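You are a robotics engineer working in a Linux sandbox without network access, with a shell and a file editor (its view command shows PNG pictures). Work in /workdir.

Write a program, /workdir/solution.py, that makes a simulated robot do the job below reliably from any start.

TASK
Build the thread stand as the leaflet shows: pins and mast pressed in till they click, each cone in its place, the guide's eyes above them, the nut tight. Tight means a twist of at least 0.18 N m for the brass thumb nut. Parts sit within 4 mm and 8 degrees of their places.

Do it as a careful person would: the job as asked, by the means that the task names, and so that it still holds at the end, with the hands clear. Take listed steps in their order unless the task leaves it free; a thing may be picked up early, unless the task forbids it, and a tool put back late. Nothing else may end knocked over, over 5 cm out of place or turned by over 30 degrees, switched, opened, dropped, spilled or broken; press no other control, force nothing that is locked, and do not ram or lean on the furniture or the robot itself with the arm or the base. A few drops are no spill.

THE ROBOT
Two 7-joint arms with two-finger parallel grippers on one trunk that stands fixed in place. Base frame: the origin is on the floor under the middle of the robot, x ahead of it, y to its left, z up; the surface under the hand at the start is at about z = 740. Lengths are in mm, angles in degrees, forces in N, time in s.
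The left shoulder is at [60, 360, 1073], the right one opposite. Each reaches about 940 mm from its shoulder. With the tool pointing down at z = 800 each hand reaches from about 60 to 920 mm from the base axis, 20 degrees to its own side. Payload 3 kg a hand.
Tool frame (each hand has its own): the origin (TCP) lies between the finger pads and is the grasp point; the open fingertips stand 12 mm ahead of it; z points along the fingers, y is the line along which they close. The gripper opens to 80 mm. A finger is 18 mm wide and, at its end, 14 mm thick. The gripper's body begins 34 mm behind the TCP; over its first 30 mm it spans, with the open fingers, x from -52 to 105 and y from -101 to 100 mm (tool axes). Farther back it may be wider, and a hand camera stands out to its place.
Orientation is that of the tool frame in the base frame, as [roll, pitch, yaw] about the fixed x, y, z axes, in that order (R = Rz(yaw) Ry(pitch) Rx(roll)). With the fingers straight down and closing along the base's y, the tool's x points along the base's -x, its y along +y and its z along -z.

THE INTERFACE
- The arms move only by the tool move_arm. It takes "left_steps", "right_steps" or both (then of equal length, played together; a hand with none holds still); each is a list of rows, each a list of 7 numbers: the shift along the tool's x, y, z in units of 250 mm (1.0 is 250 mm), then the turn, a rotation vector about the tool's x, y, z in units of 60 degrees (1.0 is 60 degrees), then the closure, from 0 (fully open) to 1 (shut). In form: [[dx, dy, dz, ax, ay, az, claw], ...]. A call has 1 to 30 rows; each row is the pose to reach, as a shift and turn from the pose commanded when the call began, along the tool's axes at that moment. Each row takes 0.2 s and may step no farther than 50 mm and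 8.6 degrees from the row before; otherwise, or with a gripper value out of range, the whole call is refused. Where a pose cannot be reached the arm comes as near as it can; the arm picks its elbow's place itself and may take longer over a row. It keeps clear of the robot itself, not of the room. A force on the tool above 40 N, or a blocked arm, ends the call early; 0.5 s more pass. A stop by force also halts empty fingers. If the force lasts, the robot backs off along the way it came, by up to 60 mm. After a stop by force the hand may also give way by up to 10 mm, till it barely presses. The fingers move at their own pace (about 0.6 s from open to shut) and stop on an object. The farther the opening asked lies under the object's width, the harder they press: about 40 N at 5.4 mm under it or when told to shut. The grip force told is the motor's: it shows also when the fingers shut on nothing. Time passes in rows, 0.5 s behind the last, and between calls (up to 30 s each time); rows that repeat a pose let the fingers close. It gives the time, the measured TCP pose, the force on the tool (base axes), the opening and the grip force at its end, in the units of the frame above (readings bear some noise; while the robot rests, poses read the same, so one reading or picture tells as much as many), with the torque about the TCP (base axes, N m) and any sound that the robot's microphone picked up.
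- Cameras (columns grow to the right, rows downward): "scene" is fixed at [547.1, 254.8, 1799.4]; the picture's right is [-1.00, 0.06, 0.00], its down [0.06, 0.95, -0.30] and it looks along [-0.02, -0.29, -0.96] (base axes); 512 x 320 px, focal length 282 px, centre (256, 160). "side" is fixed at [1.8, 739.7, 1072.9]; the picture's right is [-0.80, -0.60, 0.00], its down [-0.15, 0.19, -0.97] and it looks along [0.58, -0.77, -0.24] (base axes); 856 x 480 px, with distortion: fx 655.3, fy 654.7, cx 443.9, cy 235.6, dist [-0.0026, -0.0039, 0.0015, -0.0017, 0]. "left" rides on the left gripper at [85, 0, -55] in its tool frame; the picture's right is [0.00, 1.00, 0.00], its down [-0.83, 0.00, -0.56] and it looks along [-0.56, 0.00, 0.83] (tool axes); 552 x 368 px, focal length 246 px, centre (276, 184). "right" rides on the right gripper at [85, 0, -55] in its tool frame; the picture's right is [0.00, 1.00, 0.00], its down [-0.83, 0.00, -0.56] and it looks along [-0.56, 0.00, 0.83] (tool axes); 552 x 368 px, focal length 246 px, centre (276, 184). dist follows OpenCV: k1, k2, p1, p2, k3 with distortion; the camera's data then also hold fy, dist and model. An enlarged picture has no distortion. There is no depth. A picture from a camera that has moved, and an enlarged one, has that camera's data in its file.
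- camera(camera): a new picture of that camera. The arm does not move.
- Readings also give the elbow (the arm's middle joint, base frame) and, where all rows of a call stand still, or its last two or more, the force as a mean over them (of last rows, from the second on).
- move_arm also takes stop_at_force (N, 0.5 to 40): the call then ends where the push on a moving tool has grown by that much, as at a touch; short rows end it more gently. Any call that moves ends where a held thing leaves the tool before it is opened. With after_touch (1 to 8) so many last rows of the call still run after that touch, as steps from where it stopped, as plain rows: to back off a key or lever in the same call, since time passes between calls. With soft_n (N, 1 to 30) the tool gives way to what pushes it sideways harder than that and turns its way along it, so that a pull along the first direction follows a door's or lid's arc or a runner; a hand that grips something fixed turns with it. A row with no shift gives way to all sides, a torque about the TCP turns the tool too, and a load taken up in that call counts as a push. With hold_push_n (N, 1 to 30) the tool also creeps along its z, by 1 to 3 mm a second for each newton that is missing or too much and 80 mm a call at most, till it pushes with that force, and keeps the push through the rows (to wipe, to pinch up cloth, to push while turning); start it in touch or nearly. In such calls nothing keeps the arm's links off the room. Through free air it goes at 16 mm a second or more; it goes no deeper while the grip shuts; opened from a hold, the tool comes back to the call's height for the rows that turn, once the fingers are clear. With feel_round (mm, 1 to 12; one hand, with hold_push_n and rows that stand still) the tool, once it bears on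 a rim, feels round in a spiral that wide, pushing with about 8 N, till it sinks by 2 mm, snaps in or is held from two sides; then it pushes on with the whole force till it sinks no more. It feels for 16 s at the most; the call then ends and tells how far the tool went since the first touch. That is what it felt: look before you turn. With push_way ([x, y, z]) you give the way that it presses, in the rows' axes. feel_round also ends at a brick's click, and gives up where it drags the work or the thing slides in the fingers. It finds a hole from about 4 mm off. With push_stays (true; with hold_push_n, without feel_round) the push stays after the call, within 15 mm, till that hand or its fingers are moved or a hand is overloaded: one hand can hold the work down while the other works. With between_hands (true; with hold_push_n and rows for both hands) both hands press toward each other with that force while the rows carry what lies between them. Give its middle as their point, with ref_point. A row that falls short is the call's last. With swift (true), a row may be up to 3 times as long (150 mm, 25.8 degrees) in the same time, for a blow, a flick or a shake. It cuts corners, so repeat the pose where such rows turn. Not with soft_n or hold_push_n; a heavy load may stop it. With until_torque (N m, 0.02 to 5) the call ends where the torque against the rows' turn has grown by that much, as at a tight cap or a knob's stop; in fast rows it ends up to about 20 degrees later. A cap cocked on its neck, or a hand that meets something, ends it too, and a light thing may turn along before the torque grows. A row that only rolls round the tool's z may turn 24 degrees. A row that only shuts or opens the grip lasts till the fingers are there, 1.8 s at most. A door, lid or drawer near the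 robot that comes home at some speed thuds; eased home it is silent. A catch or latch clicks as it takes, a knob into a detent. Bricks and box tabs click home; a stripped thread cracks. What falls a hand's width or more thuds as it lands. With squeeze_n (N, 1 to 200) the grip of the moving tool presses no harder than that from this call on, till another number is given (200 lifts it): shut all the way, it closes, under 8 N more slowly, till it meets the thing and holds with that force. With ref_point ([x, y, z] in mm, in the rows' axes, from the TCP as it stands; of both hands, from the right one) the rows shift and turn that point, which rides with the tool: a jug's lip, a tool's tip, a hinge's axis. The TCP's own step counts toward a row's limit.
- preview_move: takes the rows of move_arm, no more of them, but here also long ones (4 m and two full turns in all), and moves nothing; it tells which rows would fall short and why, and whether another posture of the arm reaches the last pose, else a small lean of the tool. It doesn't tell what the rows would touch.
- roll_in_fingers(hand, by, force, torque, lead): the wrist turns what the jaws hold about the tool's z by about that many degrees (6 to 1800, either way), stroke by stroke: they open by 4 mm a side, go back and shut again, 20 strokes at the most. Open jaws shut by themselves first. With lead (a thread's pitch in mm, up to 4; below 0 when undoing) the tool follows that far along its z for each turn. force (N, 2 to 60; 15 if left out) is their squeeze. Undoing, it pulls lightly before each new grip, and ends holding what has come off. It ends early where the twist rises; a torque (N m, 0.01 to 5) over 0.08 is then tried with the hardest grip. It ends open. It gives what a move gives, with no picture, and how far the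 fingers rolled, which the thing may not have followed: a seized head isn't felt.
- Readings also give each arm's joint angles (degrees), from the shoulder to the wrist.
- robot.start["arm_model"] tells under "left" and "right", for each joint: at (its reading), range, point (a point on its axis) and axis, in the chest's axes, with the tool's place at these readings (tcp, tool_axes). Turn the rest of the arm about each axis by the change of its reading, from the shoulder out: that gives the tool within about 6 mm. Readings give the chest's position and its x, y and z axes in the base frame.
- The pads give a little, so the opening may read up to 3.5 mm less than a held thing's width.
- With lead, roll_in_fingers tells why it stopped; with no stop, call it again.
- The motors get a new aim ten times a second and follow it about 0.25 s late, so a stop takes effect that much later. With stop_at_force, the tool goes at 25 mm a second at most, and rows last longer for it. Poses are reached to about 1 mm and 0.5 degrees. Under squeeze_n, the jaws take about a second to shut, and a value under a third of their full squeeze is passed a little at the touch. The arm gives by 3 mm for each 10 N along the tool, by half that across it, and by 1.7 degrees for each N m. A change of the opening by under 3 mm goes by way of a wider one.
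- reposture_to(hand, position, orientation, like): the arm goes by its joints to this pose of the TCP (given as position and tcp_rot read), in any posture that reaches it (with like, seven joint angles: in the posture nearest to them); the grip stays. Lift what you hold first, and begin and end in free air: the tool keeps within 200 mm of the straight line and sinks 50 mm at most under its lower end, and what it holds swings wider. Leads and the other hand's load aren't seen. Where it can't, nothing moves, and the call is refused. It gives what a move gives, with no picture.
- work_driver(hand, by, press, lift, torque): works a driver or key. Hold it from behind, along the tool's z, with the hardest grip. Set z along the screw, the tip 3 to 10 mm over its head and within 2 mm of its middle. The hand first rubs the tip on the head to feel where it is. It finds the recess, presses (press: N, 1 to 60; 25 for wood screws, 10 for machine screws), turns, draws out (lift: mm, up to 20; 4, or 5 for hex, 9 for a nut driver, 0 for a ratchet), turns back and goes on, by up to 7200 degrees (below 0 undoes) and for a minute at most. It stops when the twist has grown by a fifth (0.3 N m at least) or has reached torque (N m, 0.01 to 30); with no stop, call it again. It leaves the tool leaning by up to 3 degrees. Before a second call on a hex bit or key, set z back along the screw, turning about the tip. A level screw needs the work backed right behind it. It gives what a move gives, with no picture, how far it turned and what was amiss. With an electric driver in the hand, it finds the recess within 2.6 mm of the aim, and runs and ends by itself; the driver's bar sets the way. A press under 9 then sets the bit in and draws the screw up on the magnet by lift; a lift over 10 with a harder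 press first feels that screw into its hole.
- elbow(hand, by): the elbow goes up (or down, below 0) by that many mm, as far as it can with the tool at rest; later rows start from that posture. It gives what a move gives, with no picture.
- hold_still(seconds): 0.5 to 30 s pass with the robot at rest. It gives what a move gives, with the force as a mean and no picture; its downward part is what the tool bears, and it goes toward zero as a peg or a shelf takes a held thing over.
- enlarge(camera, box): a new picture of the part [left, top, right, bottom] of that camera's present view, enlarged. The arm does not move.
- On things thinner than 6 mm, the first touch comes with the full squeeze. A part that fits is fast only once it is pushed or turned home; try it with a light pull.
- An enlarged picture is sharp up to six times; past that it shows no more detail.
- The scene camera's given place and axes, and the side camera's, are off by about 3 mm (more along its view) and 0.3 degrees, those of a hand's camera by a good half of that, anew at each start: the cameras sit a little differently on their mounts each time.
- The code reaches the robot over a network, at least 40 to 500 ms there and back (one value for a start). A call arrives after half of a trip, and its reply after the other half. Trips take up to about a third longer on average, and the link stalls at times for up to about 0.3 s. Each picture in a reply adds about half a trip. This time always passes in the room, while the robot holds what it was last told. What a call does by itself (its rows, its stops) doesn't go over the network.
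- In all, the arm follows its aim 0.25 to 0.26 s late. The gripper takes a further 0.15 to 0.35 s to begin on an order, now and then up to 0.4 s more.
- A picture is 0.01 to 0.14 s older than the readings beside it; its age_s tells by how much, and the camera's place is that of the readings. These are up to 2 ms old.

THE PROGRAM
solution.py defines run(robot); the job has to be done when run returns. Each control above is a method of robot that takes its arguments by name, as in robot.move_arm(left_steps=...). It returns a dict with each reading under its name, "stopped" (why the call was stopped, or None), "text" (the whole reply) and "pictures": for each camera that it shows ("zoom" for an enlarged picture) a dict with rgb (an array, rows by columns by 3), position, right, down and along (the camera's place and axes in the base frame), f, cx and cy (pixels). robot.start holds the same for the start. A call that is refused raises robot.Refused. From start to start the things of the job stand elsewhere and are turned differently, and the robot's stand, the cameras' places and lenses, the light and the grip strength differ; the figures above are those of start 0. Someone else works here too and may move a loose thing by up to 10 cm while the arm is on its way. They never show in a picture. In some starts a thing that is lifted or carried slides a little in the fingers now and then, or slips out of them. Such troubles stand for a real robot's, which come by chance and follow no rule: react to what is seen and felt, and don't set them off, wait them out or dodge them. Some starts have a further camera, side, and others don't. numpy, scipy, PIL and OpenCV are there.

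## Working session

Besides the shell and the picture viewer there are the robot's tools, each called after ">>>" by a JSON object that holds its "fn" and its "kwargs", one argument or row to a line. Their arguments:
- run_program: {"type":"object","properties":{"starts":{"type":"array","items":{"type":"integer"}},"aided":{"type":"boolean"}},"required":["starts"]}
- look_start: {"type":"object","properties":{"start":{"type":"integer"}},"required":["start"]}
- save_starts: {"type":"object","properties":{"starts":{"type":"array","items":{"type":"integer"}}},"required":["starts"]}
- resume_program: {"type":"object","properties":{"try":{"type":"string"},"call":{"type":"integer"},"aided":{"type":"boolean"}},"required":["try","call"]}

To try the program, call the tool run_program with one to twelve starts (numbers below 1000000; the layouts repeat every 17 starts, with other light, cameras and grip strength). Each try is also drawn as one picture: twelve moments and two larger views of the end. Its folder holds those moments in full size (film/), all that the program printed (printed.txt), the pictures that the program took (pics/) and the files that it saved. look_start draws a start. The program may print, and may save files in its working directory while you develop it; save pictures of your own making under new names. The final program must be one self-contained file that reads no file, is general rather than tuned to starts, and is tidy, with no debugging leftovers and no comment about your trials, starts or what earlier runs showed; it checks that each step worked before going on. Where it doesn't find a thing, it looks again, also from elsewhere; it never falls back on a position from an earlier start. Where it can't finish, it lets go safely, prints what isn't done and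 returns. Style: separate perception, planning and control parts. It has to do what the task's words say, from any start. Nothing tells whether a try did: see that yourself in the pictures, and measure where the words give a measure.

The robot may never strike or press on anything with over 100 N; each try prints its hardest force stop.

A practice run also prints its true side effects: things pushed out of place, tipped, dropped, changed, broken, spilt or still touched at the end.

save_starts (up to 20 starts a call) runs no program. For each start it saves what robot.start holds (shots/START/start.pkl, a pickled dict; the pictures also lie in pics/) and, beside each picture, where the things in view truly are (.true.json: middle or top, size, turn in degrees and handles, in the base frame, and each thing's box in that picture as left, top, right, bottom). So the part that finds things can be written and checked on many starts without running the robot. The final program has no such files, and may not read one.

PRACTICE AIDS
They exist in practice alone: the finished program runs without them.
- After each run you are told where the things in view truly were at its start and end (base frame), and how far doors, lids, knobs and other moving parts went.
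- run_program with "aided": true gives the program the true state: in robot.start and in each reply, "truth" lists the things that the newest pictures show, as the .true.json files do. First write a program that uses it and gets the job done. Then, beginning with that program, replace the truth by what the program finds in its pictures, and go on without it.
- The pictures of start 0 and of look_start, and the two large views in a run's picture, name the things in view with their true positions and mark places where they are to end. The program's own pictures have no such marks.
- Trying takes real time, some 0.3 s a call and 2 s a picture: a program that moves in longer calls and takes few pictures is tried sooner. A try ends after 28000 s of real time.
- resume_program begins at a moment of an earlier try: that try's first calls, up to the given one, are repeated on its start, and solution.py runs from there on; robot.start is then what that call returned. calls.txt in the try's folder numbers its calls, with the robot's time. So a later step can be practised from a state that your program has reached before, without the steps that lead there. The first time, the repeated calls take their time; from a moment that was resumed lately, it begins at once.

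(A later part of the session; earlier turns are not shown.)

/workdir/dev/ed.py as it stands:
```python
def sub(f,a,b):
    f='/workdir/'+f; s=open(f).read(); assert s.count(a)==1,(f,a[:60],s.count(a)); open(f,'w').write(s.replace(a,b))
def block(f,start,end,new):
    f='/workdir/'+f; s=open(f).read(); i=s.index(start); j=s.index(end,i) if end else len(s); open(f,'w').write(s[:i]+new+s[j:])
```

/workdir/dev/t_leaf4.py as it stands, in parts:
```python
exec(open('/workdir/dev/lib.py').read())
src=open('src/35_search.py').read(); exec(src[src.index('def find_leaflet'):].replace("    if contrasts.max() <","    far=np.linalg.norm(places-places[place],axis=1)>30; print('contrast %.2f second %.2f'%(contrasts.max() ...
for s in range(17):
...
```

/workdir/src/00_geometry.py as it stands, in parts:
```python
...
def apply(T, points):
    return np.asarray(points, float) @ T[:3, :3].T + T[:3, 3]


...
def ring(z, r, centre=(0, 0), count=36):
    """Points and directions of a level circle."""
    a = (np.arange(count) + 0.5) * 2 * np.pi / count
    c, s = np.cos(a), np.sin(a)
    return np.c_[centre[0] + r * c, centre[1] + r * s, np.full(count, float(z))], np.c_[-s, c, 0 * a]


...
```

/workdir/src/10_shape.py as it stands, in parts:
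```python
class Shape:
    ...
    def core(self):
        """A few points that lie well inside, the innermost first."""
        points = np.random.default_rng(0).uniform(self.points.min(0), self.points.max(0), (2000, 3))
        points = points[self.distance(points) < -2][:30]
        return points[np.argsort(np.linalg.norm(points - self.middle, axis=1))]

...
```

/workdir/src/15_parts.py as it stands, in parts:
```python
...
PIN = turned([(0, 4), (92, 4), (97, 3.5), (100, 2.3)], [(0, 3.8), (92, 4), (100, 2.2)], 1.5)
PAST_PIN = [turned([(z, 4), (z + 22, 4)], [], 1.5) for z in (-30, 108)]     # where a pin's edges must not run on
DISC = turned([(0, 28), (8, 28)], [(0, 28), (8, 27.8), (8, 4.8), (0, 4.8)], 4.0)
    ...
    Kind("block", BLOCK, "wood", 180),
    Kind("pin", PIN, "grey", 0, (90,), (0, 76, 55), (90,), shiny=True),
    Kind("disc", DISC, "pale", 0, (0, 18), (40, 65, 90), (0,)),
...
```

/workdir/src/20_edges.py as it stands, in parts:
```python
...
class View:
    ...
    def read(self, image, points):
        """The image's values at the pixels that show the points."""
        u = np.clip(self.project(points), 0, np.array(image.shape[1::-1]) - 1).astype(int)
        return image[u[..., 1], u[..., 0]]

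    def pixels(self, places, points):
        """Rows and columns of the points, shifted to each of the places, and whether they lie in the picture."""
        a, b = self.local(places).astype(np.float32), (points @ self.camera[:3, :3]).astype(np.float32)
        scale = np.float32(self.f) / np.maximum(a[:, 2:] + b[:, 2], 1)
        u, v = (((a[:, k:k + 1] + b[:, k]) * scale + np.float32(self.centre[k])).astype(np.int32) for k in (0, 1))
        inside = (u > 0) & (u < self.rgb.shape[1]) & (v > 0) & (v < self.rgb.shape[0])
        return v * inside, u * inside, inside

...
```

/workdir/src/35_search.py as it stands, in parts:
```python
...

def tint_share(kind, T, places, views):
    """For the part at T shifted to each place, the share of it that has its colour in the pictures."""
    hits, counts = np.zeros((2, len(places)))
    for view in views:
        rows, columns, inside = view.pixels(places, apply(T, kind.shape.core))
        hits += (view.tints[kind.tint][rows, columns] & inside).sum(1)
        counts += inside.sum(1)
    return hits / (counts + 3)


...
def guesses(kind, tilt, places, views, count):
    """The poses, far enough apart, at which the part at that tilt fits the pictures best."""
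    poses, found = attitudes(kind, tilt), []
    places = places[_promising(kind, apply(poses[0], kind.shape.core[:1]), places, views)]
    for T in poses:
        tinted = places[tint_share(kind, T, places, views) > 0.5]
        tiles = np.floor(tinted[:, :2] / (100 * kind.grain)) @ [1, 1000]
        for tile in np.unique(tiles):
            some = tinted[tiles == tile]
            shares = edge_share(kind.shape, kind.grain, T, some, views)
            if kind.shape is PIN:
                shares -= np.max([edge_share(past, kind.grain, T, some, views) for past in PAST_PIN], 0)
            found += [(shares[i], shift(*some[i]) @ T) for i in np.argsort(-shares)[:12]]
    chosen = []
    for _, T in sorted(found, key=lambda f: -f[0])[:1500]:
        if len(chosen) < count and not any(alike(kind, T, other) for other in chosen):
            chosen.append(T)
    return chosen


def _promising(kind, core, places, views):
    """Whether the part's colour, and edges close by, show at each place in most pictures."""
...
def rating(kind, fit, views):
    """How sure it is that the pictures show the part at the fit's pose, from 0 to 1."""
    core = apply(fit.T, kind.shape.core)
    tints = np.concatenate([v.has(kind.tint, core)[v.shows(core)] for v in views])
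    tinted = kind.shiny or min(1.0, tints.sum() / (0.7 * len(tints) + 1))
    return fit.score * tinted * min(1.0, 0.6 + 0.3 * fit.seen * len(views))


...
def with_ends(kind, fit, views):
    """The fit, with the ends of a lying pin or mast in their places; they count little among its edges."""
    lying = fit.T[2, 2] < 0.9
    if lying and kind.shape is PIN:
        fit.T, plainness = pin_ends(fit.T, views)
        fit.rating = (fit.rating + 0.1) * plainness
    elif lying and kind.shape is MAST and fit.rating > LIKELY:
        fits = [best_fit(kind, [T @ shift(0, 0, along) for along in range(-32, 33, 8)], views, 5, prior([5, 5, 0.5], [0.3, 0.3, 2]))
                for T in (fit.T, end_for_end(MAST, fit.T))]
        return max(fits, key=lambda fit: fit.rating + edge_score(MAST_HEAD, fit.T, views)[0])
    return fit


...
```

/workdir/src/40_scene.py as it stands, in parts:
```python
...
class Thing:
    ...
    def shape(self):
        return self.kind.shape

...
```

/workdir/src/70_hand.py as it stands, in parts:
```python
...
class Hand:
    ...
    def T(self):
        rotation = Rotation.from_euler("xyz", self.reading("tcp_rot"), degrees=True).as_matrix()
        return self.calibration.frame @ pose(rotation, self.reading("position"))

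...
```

View /workdir/pics/t.png

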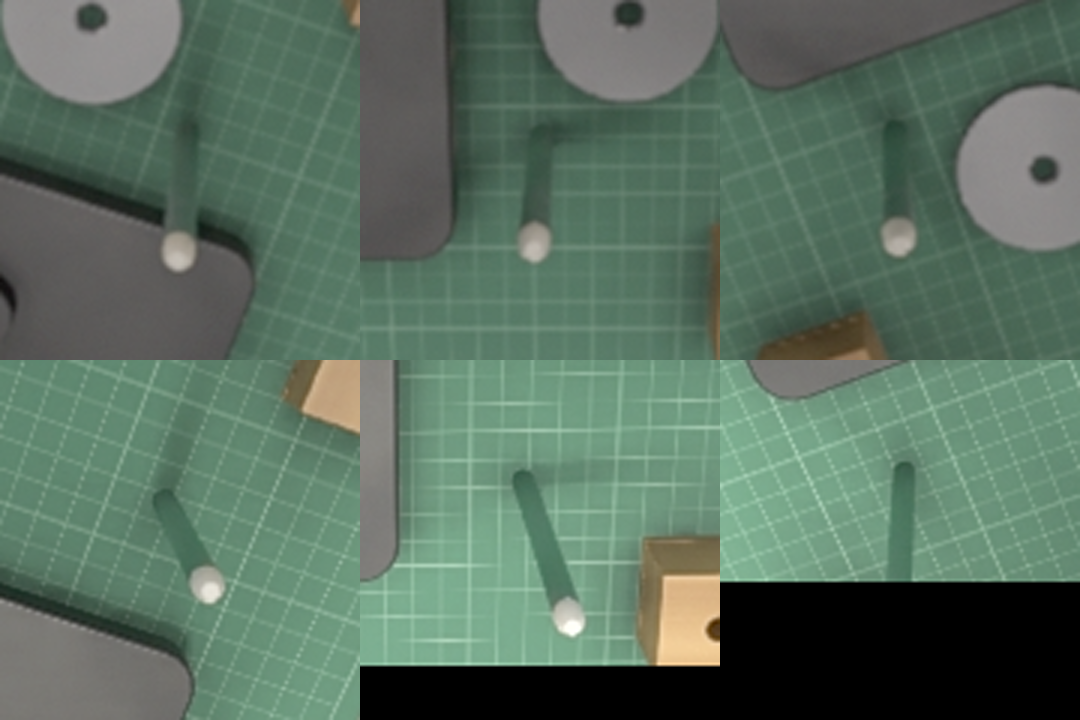

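```bash
cd /workdir; export OMP_NUM_THREADS=1 OPENBLAS_NUM_THREADS=1; cat > /tmp/e.py <<'E'
exec(open('/workdir/dev/ed.py').read())
f='src/35_search.py'
sub(f,'''def tint_share(kind, T, places, views):''','''def tinted_points(kind, T):
    """Points of the part that show its colour. An upright pin mirrors the floor, all but its tip."""
    return apply(T, PIN_TIP if kind.shape is PIN and T[2, 2] > 0.9 else kind.shape.core)


def tint_share(kind, T, places, views):''')
sub(f,"view.pixels(places, apply(T, kind.shape.core))","view.pixels(places, tinted_points(kind, T))")
sub(f,"_promising(kind, apply(poses[0], kind.shape.core[:1]), places, views)","_promising(kind, tinted_points(kind, poses[0])[:1], places, views)")
sub(f,"    core = apply(fit.T, kind.shape.core)\n","    core = tinted_points(kind, fit.T)\n")
sub(f,"kind.shiny or min(1.0","kind.shiny and fit.T[2, 2] < 0.9 or min(1.0") if 0 else None
sub(f,"    core = tinted_points(kind, fit.T)\n","    core = apply(fit.T, kind.shape.core)\n")
sub('src/15_parts.py',"PAST_PIN = ","PIN_TIP = ring(96, 1.0, count=8)[0]\nPAST_PIN = ")
E
python3 /tmp/e.py; grep -n "def ring" -A6 src/00_geometry.py; (for s in 003 012; do python3 dev/refind.py 030_start41 $s; done > /tmp/r1 2>&1 &); for s in 003 007; do python3 dev/refind.py 030_start46 $s -v; done; sleep 5; cat /tmp/r1
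```

```text
206:def ring(z, r, centre=(0, 0), count=36):
207-    """Points and directions of a level circle."""
208-    a = (np.arange(count) + 0.5) * 2 * np.pi / count
209-    c, s = np.cos(a), np.sin(a)
210-    return np.c_[centre[0] + r * c, centre[1] + r * s, np.full(count, float(z))], np.c_[-s, c, 0 * a]
211-
212-
pin 90 9.0s [(0.0, 519, 238, 769, 1), (0.0, 503, 233, 770, 1), (0.0, 753, 243, 743, 0)]
pin 0 0.4s [(0.44, 548, 277, 799, 1), (0.19, 334, 396, 799, 1), (0.14, 652, 45, 790, 1)]
pin 76 8.5s [(0.08, 738, 257, 758, 1), (-0.04, 518, 234, 775, 1), (-0.08, 307, 92, 763, 0)]
pin 55 6.2s [(-0.01, 522, 230, 792, 1), (-0.08, 535, 235, 785, 1), (-0.08, 713, 112, 773, 0)]
  examine pin 0.44 [548. 277. 799.] 0 24s
FOUND pin 0.44 [548.19 277.43 799.03] axis [0. 0. 1.] 24s
[(1, 0.0), (1, 0.0), (-1, 0.0)]
[('steel spool pin', [589.0, 420.0, 804.0], 0), ('steel spool pin', [590.0, 380.0, 804.0], 0), ('steel spool pin', [548.0, 277.0, 799.0], 0)]
pin 90 5.8s [(0.0, 542, 81, 770, 1), (0.0, 542, 82, 769, 1), (0.0, 539, 246, 753, 0)]
pin 0 0.4s [(0.14, 543, 77, 816, 1), (0.13, 579, -109, 799, 1), (0.12, 539, 103, 816, 1)]
pin 76 5.7s [(0.44, 531, 242, 778, 0), (0.36, 536, 246, 768, 1), (0.16, 544, 83, 784, 1)]
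pin 55 4.4s [(-0.02, 528, 238, 796, 1), (-0.08, 553, 69, 804, 0), (-0.08, 547, 90, 807, 1)]
  examine pin 0.36 [536. 246. 768.] 74 16s
FOUND pin 0.36 [535.81 245.6  767.5 ] axis [-0.09 -0.96  0.28] 16s
[(1, 0.9), (1, 0.6), (1, 0.0)]
[('steel spool pin', [589.0, 420.0, 804.0], 0), ('steel spool pin', [542.0, 82.0, 777.0], 98), ('steel spool pin', [535.0, 243.0, 768.0], 72)]
```

```bash
cd /workdir; export OMP_NUM_THREADS=1 OPENBLAS_NUM_THREADS=1; cat /tmp/r1; cat > /tmp/e.py <<'E'
exec(open('/workdir/dev/ed.py').read())
sub('src/35_search.py',"(fit.rating + 0.1) * plainness","(fit.rating + 0.1) * (0.45 + 0.55 * plainness)")
sub('src/15_parts.py','(0, 76, 55)','(0, 83, 74, 55)')
E
python3 /tmp/e.py; grep -a STOCK runs/030_start45/log.txt; ls runs/030_start45/stock*; (for s in 009 011; do python3 dev/refind.py 030_start42 $s; done > /tmp/r1 2>&1;  python3 dev/refind.py 030_start41 012 >> /tmp/r1 2>&1 ) & for s in 007 013; do python3 dev/refind.py 030_start46 $s -v; done; wait; cat /tmp/r1
```

```text
  examine pin 0.44 [560.  78. 771.] 90 21s
  examine pin 0.42 [559.  78. 771.] 90 21s
[('steel spool pin', [648.0, 260.0, 804.0], 0), ('steel spool pin', [648.0, 220.0, 804.0], 0), ('steel spool pin', [597.0, 103.0, 799.0], 0)]
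STOCK 18 (0.3,) ['leaflet', 'base', 'block', 'red cone', 'yellow cone', 'blue cone', 'mast', 'guide', 'disc', 'insert', 'nut', 'pin']
STOCK 3 (0.45, array([524.36949807, 178.12593097, 749.02548371])) ['pin']
STOCK 3 (0.45, array([555.36908382, 238.88537249, 749.02548371])) ['pin']
STOCK 3 (0.45, array([560.92981858, 392.61383192, 749.02548371])) ['disc']
STOCK 3 (0.45, array([402.83299359, -88.10905296, 749.02548371])) ['insert']
STOCK 3 (0.45, array([525.88139992, -49.14778288, 749.02548371])) ['blue cone']
STOCK 3 (0.45, array([447.48297036, 192.92555846, 749.02548371])) ['mast']
STOCK 3 (0.45, array([376.52834207,  52.52194335, 749.02548371])) ['guide']
STOCK 3 (0.45, array([ 437.37379679, -176.43395304,  749.02548371])) ['nut']
runs/030_start45/stock001.pkl
runs/030_start45/stock007.pkl
runs/030_start45/stock009.pkl
runs/030_start45/stock028.pkl
runs/030_start45/stock042.pkl
runs/030_start45/stock056.pkl
runs/030_start45/stock062.pkl
runs/030_start45/stock068.pkl
runs/030_start45/stock074.pkl
pin 90 9.8s [(0.31, 542, 82, 769, 1), (0.29, 542, 81, 770, 1), (0.28, 542, 81, 770, 1)]
pin 0 0.6s [(0.14, 543, 77, 816, 1), (0.13, 579, -109, 799, 1), (0.12, 539, 103, 816, 1)]
pin 83 9.4s [(0.59, 535, 245, 768, 1), (0.44, 536, 246, 767, 1), (0.24, 542, 82, 768, 0)]
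pin 74 7.3s [(0.6, 535, 244, 769, 1), (0.48, 531, 242, 778, 0), (0.44, 536, 246, 768, 1)]
pin 55 6.4s [(0.16, 689, 119, 771, 0), (0.15, 527, 87, 786, 0), (0.14, 553, 69, 804, 0)]
  examine pin 0.6 [535. 244. 769.] 69 34s
FOUND pin 0.6 [535.18 243.84 769.24] axis [-0.12 -0.93  0.35] 34s
[(1, 1.0), (1, 0.9), (1, 0.0)]
[('steel spool pin', [589.0, 420.0, 804.0], 0), ('steel spool pin', [542.0, 82.0, 777.0], 98), ('steel spool pin', [535.0, 243.0, 768.0], 72)]
pin 90 6.0s [(0.29, 542, 82, 769, 1), (0.29, 542, 82, 769, 1), (0.26, 543, 85, 770, 1)]
pin 0 0.3s [(0.27, 744, 141, 790, 1), (0.21, 713, -23, 790, 1), (0.18, 648, 3, 799, 1)]
pin 83 5.3s [(0.6, 535, 245, 768, 1), (0.48, 536, 246, 765, 1), (0.22, 542, 82, 769, 1)]
pin 74 6.4s [(0.59, 535, 244, 769, 1), (0.59, 535, 244, 769, 1), (0.48, 541, 80, 777, 1)]
pin 55 5.5s [(0.3, 704, 75, 763, 0), (0.16, 325, 208, 782, 0), (0.15, 326, 205, 783, 0)]
  examine pin 0.6 [535. 245. 768.] 70 24s
FOUND pin 0.6 [535.28 244.6  767.61] axis [-0.11 -0.93  0.34] 24s
[(1, 1.0), (1, 0.4), (1, 0.0)]
[('steel spool pin', [499.0, 28.0, 817.0], 1), ('steel spool pin', [542.0, 82.0, 777.0], 98), ('steel spool pin', [535.0, 243.0, 768.0], 72)]
  examine pin 0.49 [728. 213. 790.] 0 32s
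  examine pin 0.45 [492.  87. 766.] 96 32s
FOUND pin 0.45 [492.43  87.4  765.88] axis [-0.74 -0.67 -0.1 ] 32s
[(-1, 1.0), (1, 1.0), (1, 1.0)]
[('steel spool pin', [608.0, 365.0, 804.0], 0), ('steel spool pin', [493.0, 85.0, 765.0], 105), ('steel spool pin', [536.0, 170.0, 817.0], 1)]
  examine pin 0.63 [540. 277. 753.] 90 25s
FOUND pin 0.63 [539.94 277.04 752.59] axis [-0.17 -0.99  0.  ] 25s
[(1, 1.0), (1, 1.0), (1, 0.5)]
[('steel spool pin', [543.0, 277.0, 753.0], 90), ('steel spool pin', [493.0, 85.0, 765.0], 105), ('steel spool pin', [536.0, 170.0, 817.0], 1)]
  examine pin 0.45 [ 541. -127.  831.] 0 25s
  examine pin 0.35 [ 498. -136.  786.] 66 25s
  examine pin 0.33 [ 414. -126.  766.] 90 25s
[('steel spool pin', [551.0, -130.0, 817.0], 1), ('steel spool pin', [573.0, 9.0, 817.0], 0), ('steel spool pin', [597.0, 103.0, 799.0], 0)]
```

```bash
cd /workdir; export OMP_NUM_THREADS=1 OPENBLAS_NUM_THREADS=1; python3 dev/refind.py 030_start41 003 -v & python3 dev/refind.py 030_start41 004 -v > /tmp/r1; wait; cat /tmp/r1; grep -a -A3 "DROP left pin" runs/030_start41/log.txt | cut -c1-120;  grep -a -B3 -A4 "slipped out" runs/030_start46/log.txt | cut -c1-120; ls runs/030_start46/state* runs/030_start41/state* | head -60 | tr '\n' ' '; cat /tmp/cfg.py
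```

```text
pin 90 5.6s [(0.44, 560, 78, 771, 1), (0.42, 559, 78, 771, 1), (0.3, 363, 260, 753, 1)]
pin 0 0.4s [(0.17, 760, 85, 790, 0), (0.17, 761, 85, 790, 0), (0.15, 770, 122, 790, 0)]
pin 83 5.5s [(0.23, 367, 255, 758, 1), (0.23, 369, 231, 761, 1), (0.18, 570, 75, 771, 1)]
pin 74 4.9s [(0.2, 371, 221, 765, 0), (0.2, 375, 219, 769, 0), (0.17, 703, 87, 746, 1)]
pin 55 4.3s [(0.22, 735, 139, 773, 0), (0.14, 697, 72, 762, 0), (0.12, 779, 176, 765, 0)]
  examine pin 0.44 [560.  78. 771.] 90 21s
  examine pin 0.42 [559.  78. 771.] 90 21s
  examine pin 0.3 [363. 260. 753.] 90 21s
pin 90 5.7s [(0.33, 372, 240, 767, 0), (0.26, 559, 75, 785, 0), (0.24, 559, 75, 784, 0)]
pin 0 0.3s [(0.08, 398, 238, 813, 0), (0.07, 539, 108, 813, 0), (0.04, 555, -39, 831, 1)]
pin 83 5.0s [(0.12, 625, -82, 799, 1), (0.11, 695, 222, 761, 0), (0.1, 693, 256, 764, 0)]
pin 74 5.8s [(0.14, 555, 79, 788, 1), (0.12, 625, -81, 800, 1), (0.1, 685, -103, 779, 1)]
pin 55 4.3s [(0.24, 350, 230, 786, 0), (0.23, 357, 10, 797, 0), (0.13, 695, 135, 767, 0)]
pin 90 6.5s [(0.24, 557, 73, 798, 0), (0.16, 386, 186, 781, 1), (0.15, 685, 243, 780, 0)]
pin 0 0.4s [(0.06, 592, 87, 827, 0), (0.06, 539, 108, 827, 0), (0.06, 408, 237, 827, 0)]
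pin 83 4.1s [(0.34, 559, 78, 772, 1), (0.2, 385, 66, 788, 0), (0.19, 392, 199, 798, 0)]
pin 74 4.2s [(0.28, 392, 217, 797, 0), (0.21, 569, 77, 773, 1), (0.2, 564, 81, 793, 1)]
pin 55 3.2s [(0.53, 749, -26, 793, 0), (0.18, 400, 174, 813, 0), (0.18, 404, 212, 818, 0)]
  examine pin 0.34 [559.  78. 772.] 90 61s
[('steel spool pin', [648.0, 260.0, 804.0], 0), ('steel spool pin', [648.0, 220.0, 804.0], 0), ('steel spool pin', [597.0, 103.0, 799.0], 0)]
pin 90 54.9s [(0.23, 398, -175, 753, 0), (0.22, 325, -359, 752, 0), (0.18, 584, -178, 770, 1)]
pin 0 1.2s [(0.13, 820, 360, 790, 1), (0.12, 568, -485, 790, 1), (0.1, 672, -154, 799, 0)]
pin 83 52.1s [(0.18, 379, -172, 762, 0), (0.16, 557, 72, 772, 0), (0.1, 747, -198, 757, 0)]
pin 74 45.3s [(0.18, 379, -170, 757, 0), (0.18, 830, -248, 761, 0), (0.16, 378, 241, 774, 0)]
pin 55 32.6s [(0.16, 818, 178, 783, 1), (0.15, 560, 72, 784, 1), (0.14, 382, -155, 790, 1)]
pin 90 23.5s [(0.32, 382, -165, 766, 1), (0.3, 382, -164, 766, 1), (0.25, 376, 238, 767, 0)]
pin 0 1.4s [(0.1, 568, -485, 804, 1), (0.05, 673, -157, 813, 0), (0.0, 495, -99, 813, 0)]
pin 83 20.2s [(0.16, 375, 63, 764, 0), (0.14, 703, 261, 746, 1), (0.09, 327, 258, 753, 1)]
pin 74 19.0s [(0.19, 380, -162, 771, 1), (0.18, 382, -163, 778, 1), (0.15, 702, 261, 749, 1)]
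pin 55 17.9s [(0.11, 388, 239, 790, 1), (0.1, 693, -357, 793, 1), (0.09, 387, 53, 791, 1)]
  examine pin 0.32 [ 382. -165.  766.] 90 270s
pin 90 17.0s [(0.27, 384, -161, 780, 0), (0.26, 384, -161, 780, 0), (0.16, 689, 249, 781, 0)]
pin 0 0.8s [(0.16, 425, -174, 827, 0), (0.09, 572, -477, 818, 0), (0.03, 341, 87, 827, 0)]
pin 83 16.9s [(0.09, 695, -345, 782, 1), (0.09, 700, 247, 761, 1), (0.08, 695, -344, 783, 1)]
pin 74 15.7s [(0.1, 592, 64, 795, 1), (0.09, 696, 239, 781, 0), (0.07, 699, 261, 766, 1)]
pin 55 13.6s [(0.15, 746, -11, 802, 0), (0.09, 503, -124, 811, 0), (0.06, 385, 57, 804, 1)]
[('steel spool pin', [648.0, 260.0, 804.0], 0), ('steel spool pin', [648.0, 220.0, 804.0], 0), ('steel spool pin', [597.0, 103.0, 799.0], 0)]
DROP left pin 6 13 [604.04 110.97 884.3 ]
  c51 t138 l move 2  [596.8, 98.4, 915.3] F [0.1, 0.7, -0.1] op 14.5 g0 ey 330  heard: thud
PRINT (practice) let go of the pin; trying again
  c52 t141 l move 5 {'stop_at_force': 15} [596.6, 98.9, 955.1] F [-0.2, -0.3, -0.8] op 14.5 g0 ey 334  
  c54 t120 r repo 0  [431.0, -194.0, 1056.7] F [-0.5, -0.3, 0.9] op 80.3 g0 ey -345  
  c55 t123 r move 14  [381.6, -391.4, 1121.8] F [0.8, -0.2, -0.4] op 80.3 g0 ey -293  
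  c56 t126 l move 13  [518.5, 225.3, 914.2] F [0.1, -0.5, 0.0] op 0.0 g27 ey 340 stopped in row 11 (left hand): the held
PRINT the pin slipped out of the fingers; trying again
  c57 t128 l move 5 {'stop_at_force': 15} [518.9, 225.7, 953.7] F [0.2, 0.1, -0.6] op 0.0 g26 ey 338  
  c58 t129 l move 1  [518.9, 225.6, 953.7] F [0.8, 0.0, -0.3] op 22.0 g0 ey 338  
  c59 t133 l move 17  [503.9, 272.6, 1024.3] F [-0.1, -0.2, 0.4] op 22.0 g0 ey 346  
  c61 t137 l move 14  [468.2, 224.8, 1024.3] F [0.3, -0.1, 0.1] op 22.0 g0 ey 344  
runs/030_start41/state0040.pkl runs/030_start41/state0086.pkl runs/030_start41/state0103.pkl runs/030_start41/state0129.pkl runs/030_start41/state0144.pkl runs/030_start41/state0180.pkl runs/030_start41/state0219.pkl runs/030_start41/state0251.pkl runs/030_start41/state0286.pkl runs/030_start41/state0323.pkl runs/030_start41/state0365.pkl runs/030_start41/state0413.pkl runs/030_start41/state0415.pkl runs/030_start41/state0442.pkl runs/030_start41/state0469.pkl runs/030_start41/state0516.pkl runs/030_start41/state0539.pkl runs/030_start41/state0548.pkl runs/030_start41/state0575.pkl runs/030_start41/state0595.pkl runs/030_start41/state0601.pkl runs/030_start41/state0618.pkl runs/030_start41/state0634.pkl runs/030_start41/state0669.pkl runs/030_start41/state0691.pkl runs/030_start41/state0717.pkl runs/030_start41/state0736.pkl runs/030_start46/state0044.pkl runs/030_start46/state0064.pkl runs/030_start46/state0088.pkl runs/030_start46/state0114.pkl runs/030_start46/state0122.pkl runs/030_start46/state0148.pkl runs/030_start46/state0155.pkl runs/030_start46/state0161.pkl runs/030_start46/state0167.pkl runs/030_start46/state0173.pkl runs/030_start46/state0179.pkl runs/030_start46/state0185.pkl runs/030_start46/state0193.pkl runs/030_start46/state0206.pkl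 runs/030_start46/state0226.pkl runs/030_start46/state0301.pkl runs/030_start46/state0318.pkl runs/030_start46/state0346.pkl runs/030_start46/state0377.pkl runs/030_start46/state0407.pkl runs/030_start46/state0430.pkl runs/030_start46/state0455.pkl runs/030_start46/state0478.pkl runs/030_start46/state0496.pkl runs/030_start46/state0528.pkl runs/030_start46/state0558.pkl runs/030_start46/state0589.pkl runs/030_start46/state0616.pkl runs/030_start46/state0650.pkl runs/030_start46/state0669.pkl RESUME='/workdir/runs/027_start37/state0072.pkl'
def AFTER(job):
    _S['calls']=81; sc=job.scene; h=job.crew.hands[0]
    t=min(sc.loose('pin'),key=lambda t:norm(t.middle[:2]-[647,370])); t.T=shift(*(h.T[:3,3]-[0,0,82])); h.open_to(22); job.finder.review(t)
    job.groups=job.groups[:1]
```

```bash
cd /workdir && ls && ls src dev && wc -l src/* && cat build.sh
```

```text
backup
build.sh
data
dev
ov.py
pics
runs
shots
solution.py
src
start0
dev:
armview.py
base0.py
basefit.py
basefit2.py
debug.py
dry.py
ed.py
expo.py
found.sh
fv.py
grid.py
gridcal.py
inject.py
lib.py
map.py
meas.py
mk_scenes.py
mkscene.py
mosaic.py
refind.py
small.py
stop.py
sv.py
sv2.py
t_cal.py
t_cal2.py
t_col.py
t_conf.py
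t_elbow.py
t_fall.py
t_ik.py
t_ik2.py
t_leaf.py
t_leaf2.py
t_leaf3.py
t_leaf4.py
t_mat.py
t_ov.py
t_plan.py
t_plan2.py
t_prof.py
t_refit.py
t_scene.py
t_search.py
tile.py
why.py
x_common.py
x_elbow.py
x_elbow2.py
x_nut.py
x_nut0.py
x_phys1.py
x_phys2.py
x_phys3.py
x_phys4.py
x_phys5.py
x_survey.py

src:
00_geometry.py
10_shape.py
15_parts.py
20_edges.py
30_mat.py
35_search.py
40_scene.py
45_closeups.py
50_arm.py
55_room.py
60_grasps.py
70_hand.py
75_crew.py
80_finder.py
85_handling.py
90_job.py
   229 src/00_geometry.py
    43 src/10_shape.py
   123 src/15_parts.py
   239 src/20_edges.py
    74 src/30_mat.py
   219 src/35_search.py
   141 src/40_scene.py
    80 src/45_closeups.py
   129 src/50_arm.py
   199 src/55_room.py
   309 src/60_grasps.py
   166 src/70_hand.py
   131 src/75_crew.py
   105 src/80_finder.py
   355 src/85_handling.py
   132 src/90_job.py
  2674 total
#!/bin/bash
# usage: build.sh [extra files appended]  -> solution.py
cd /workdir
cat src/*.py "$@" > solution.py
python3 -c "import ast;ast.parse(open('solution.py').read())" && wc -l solution.py
```

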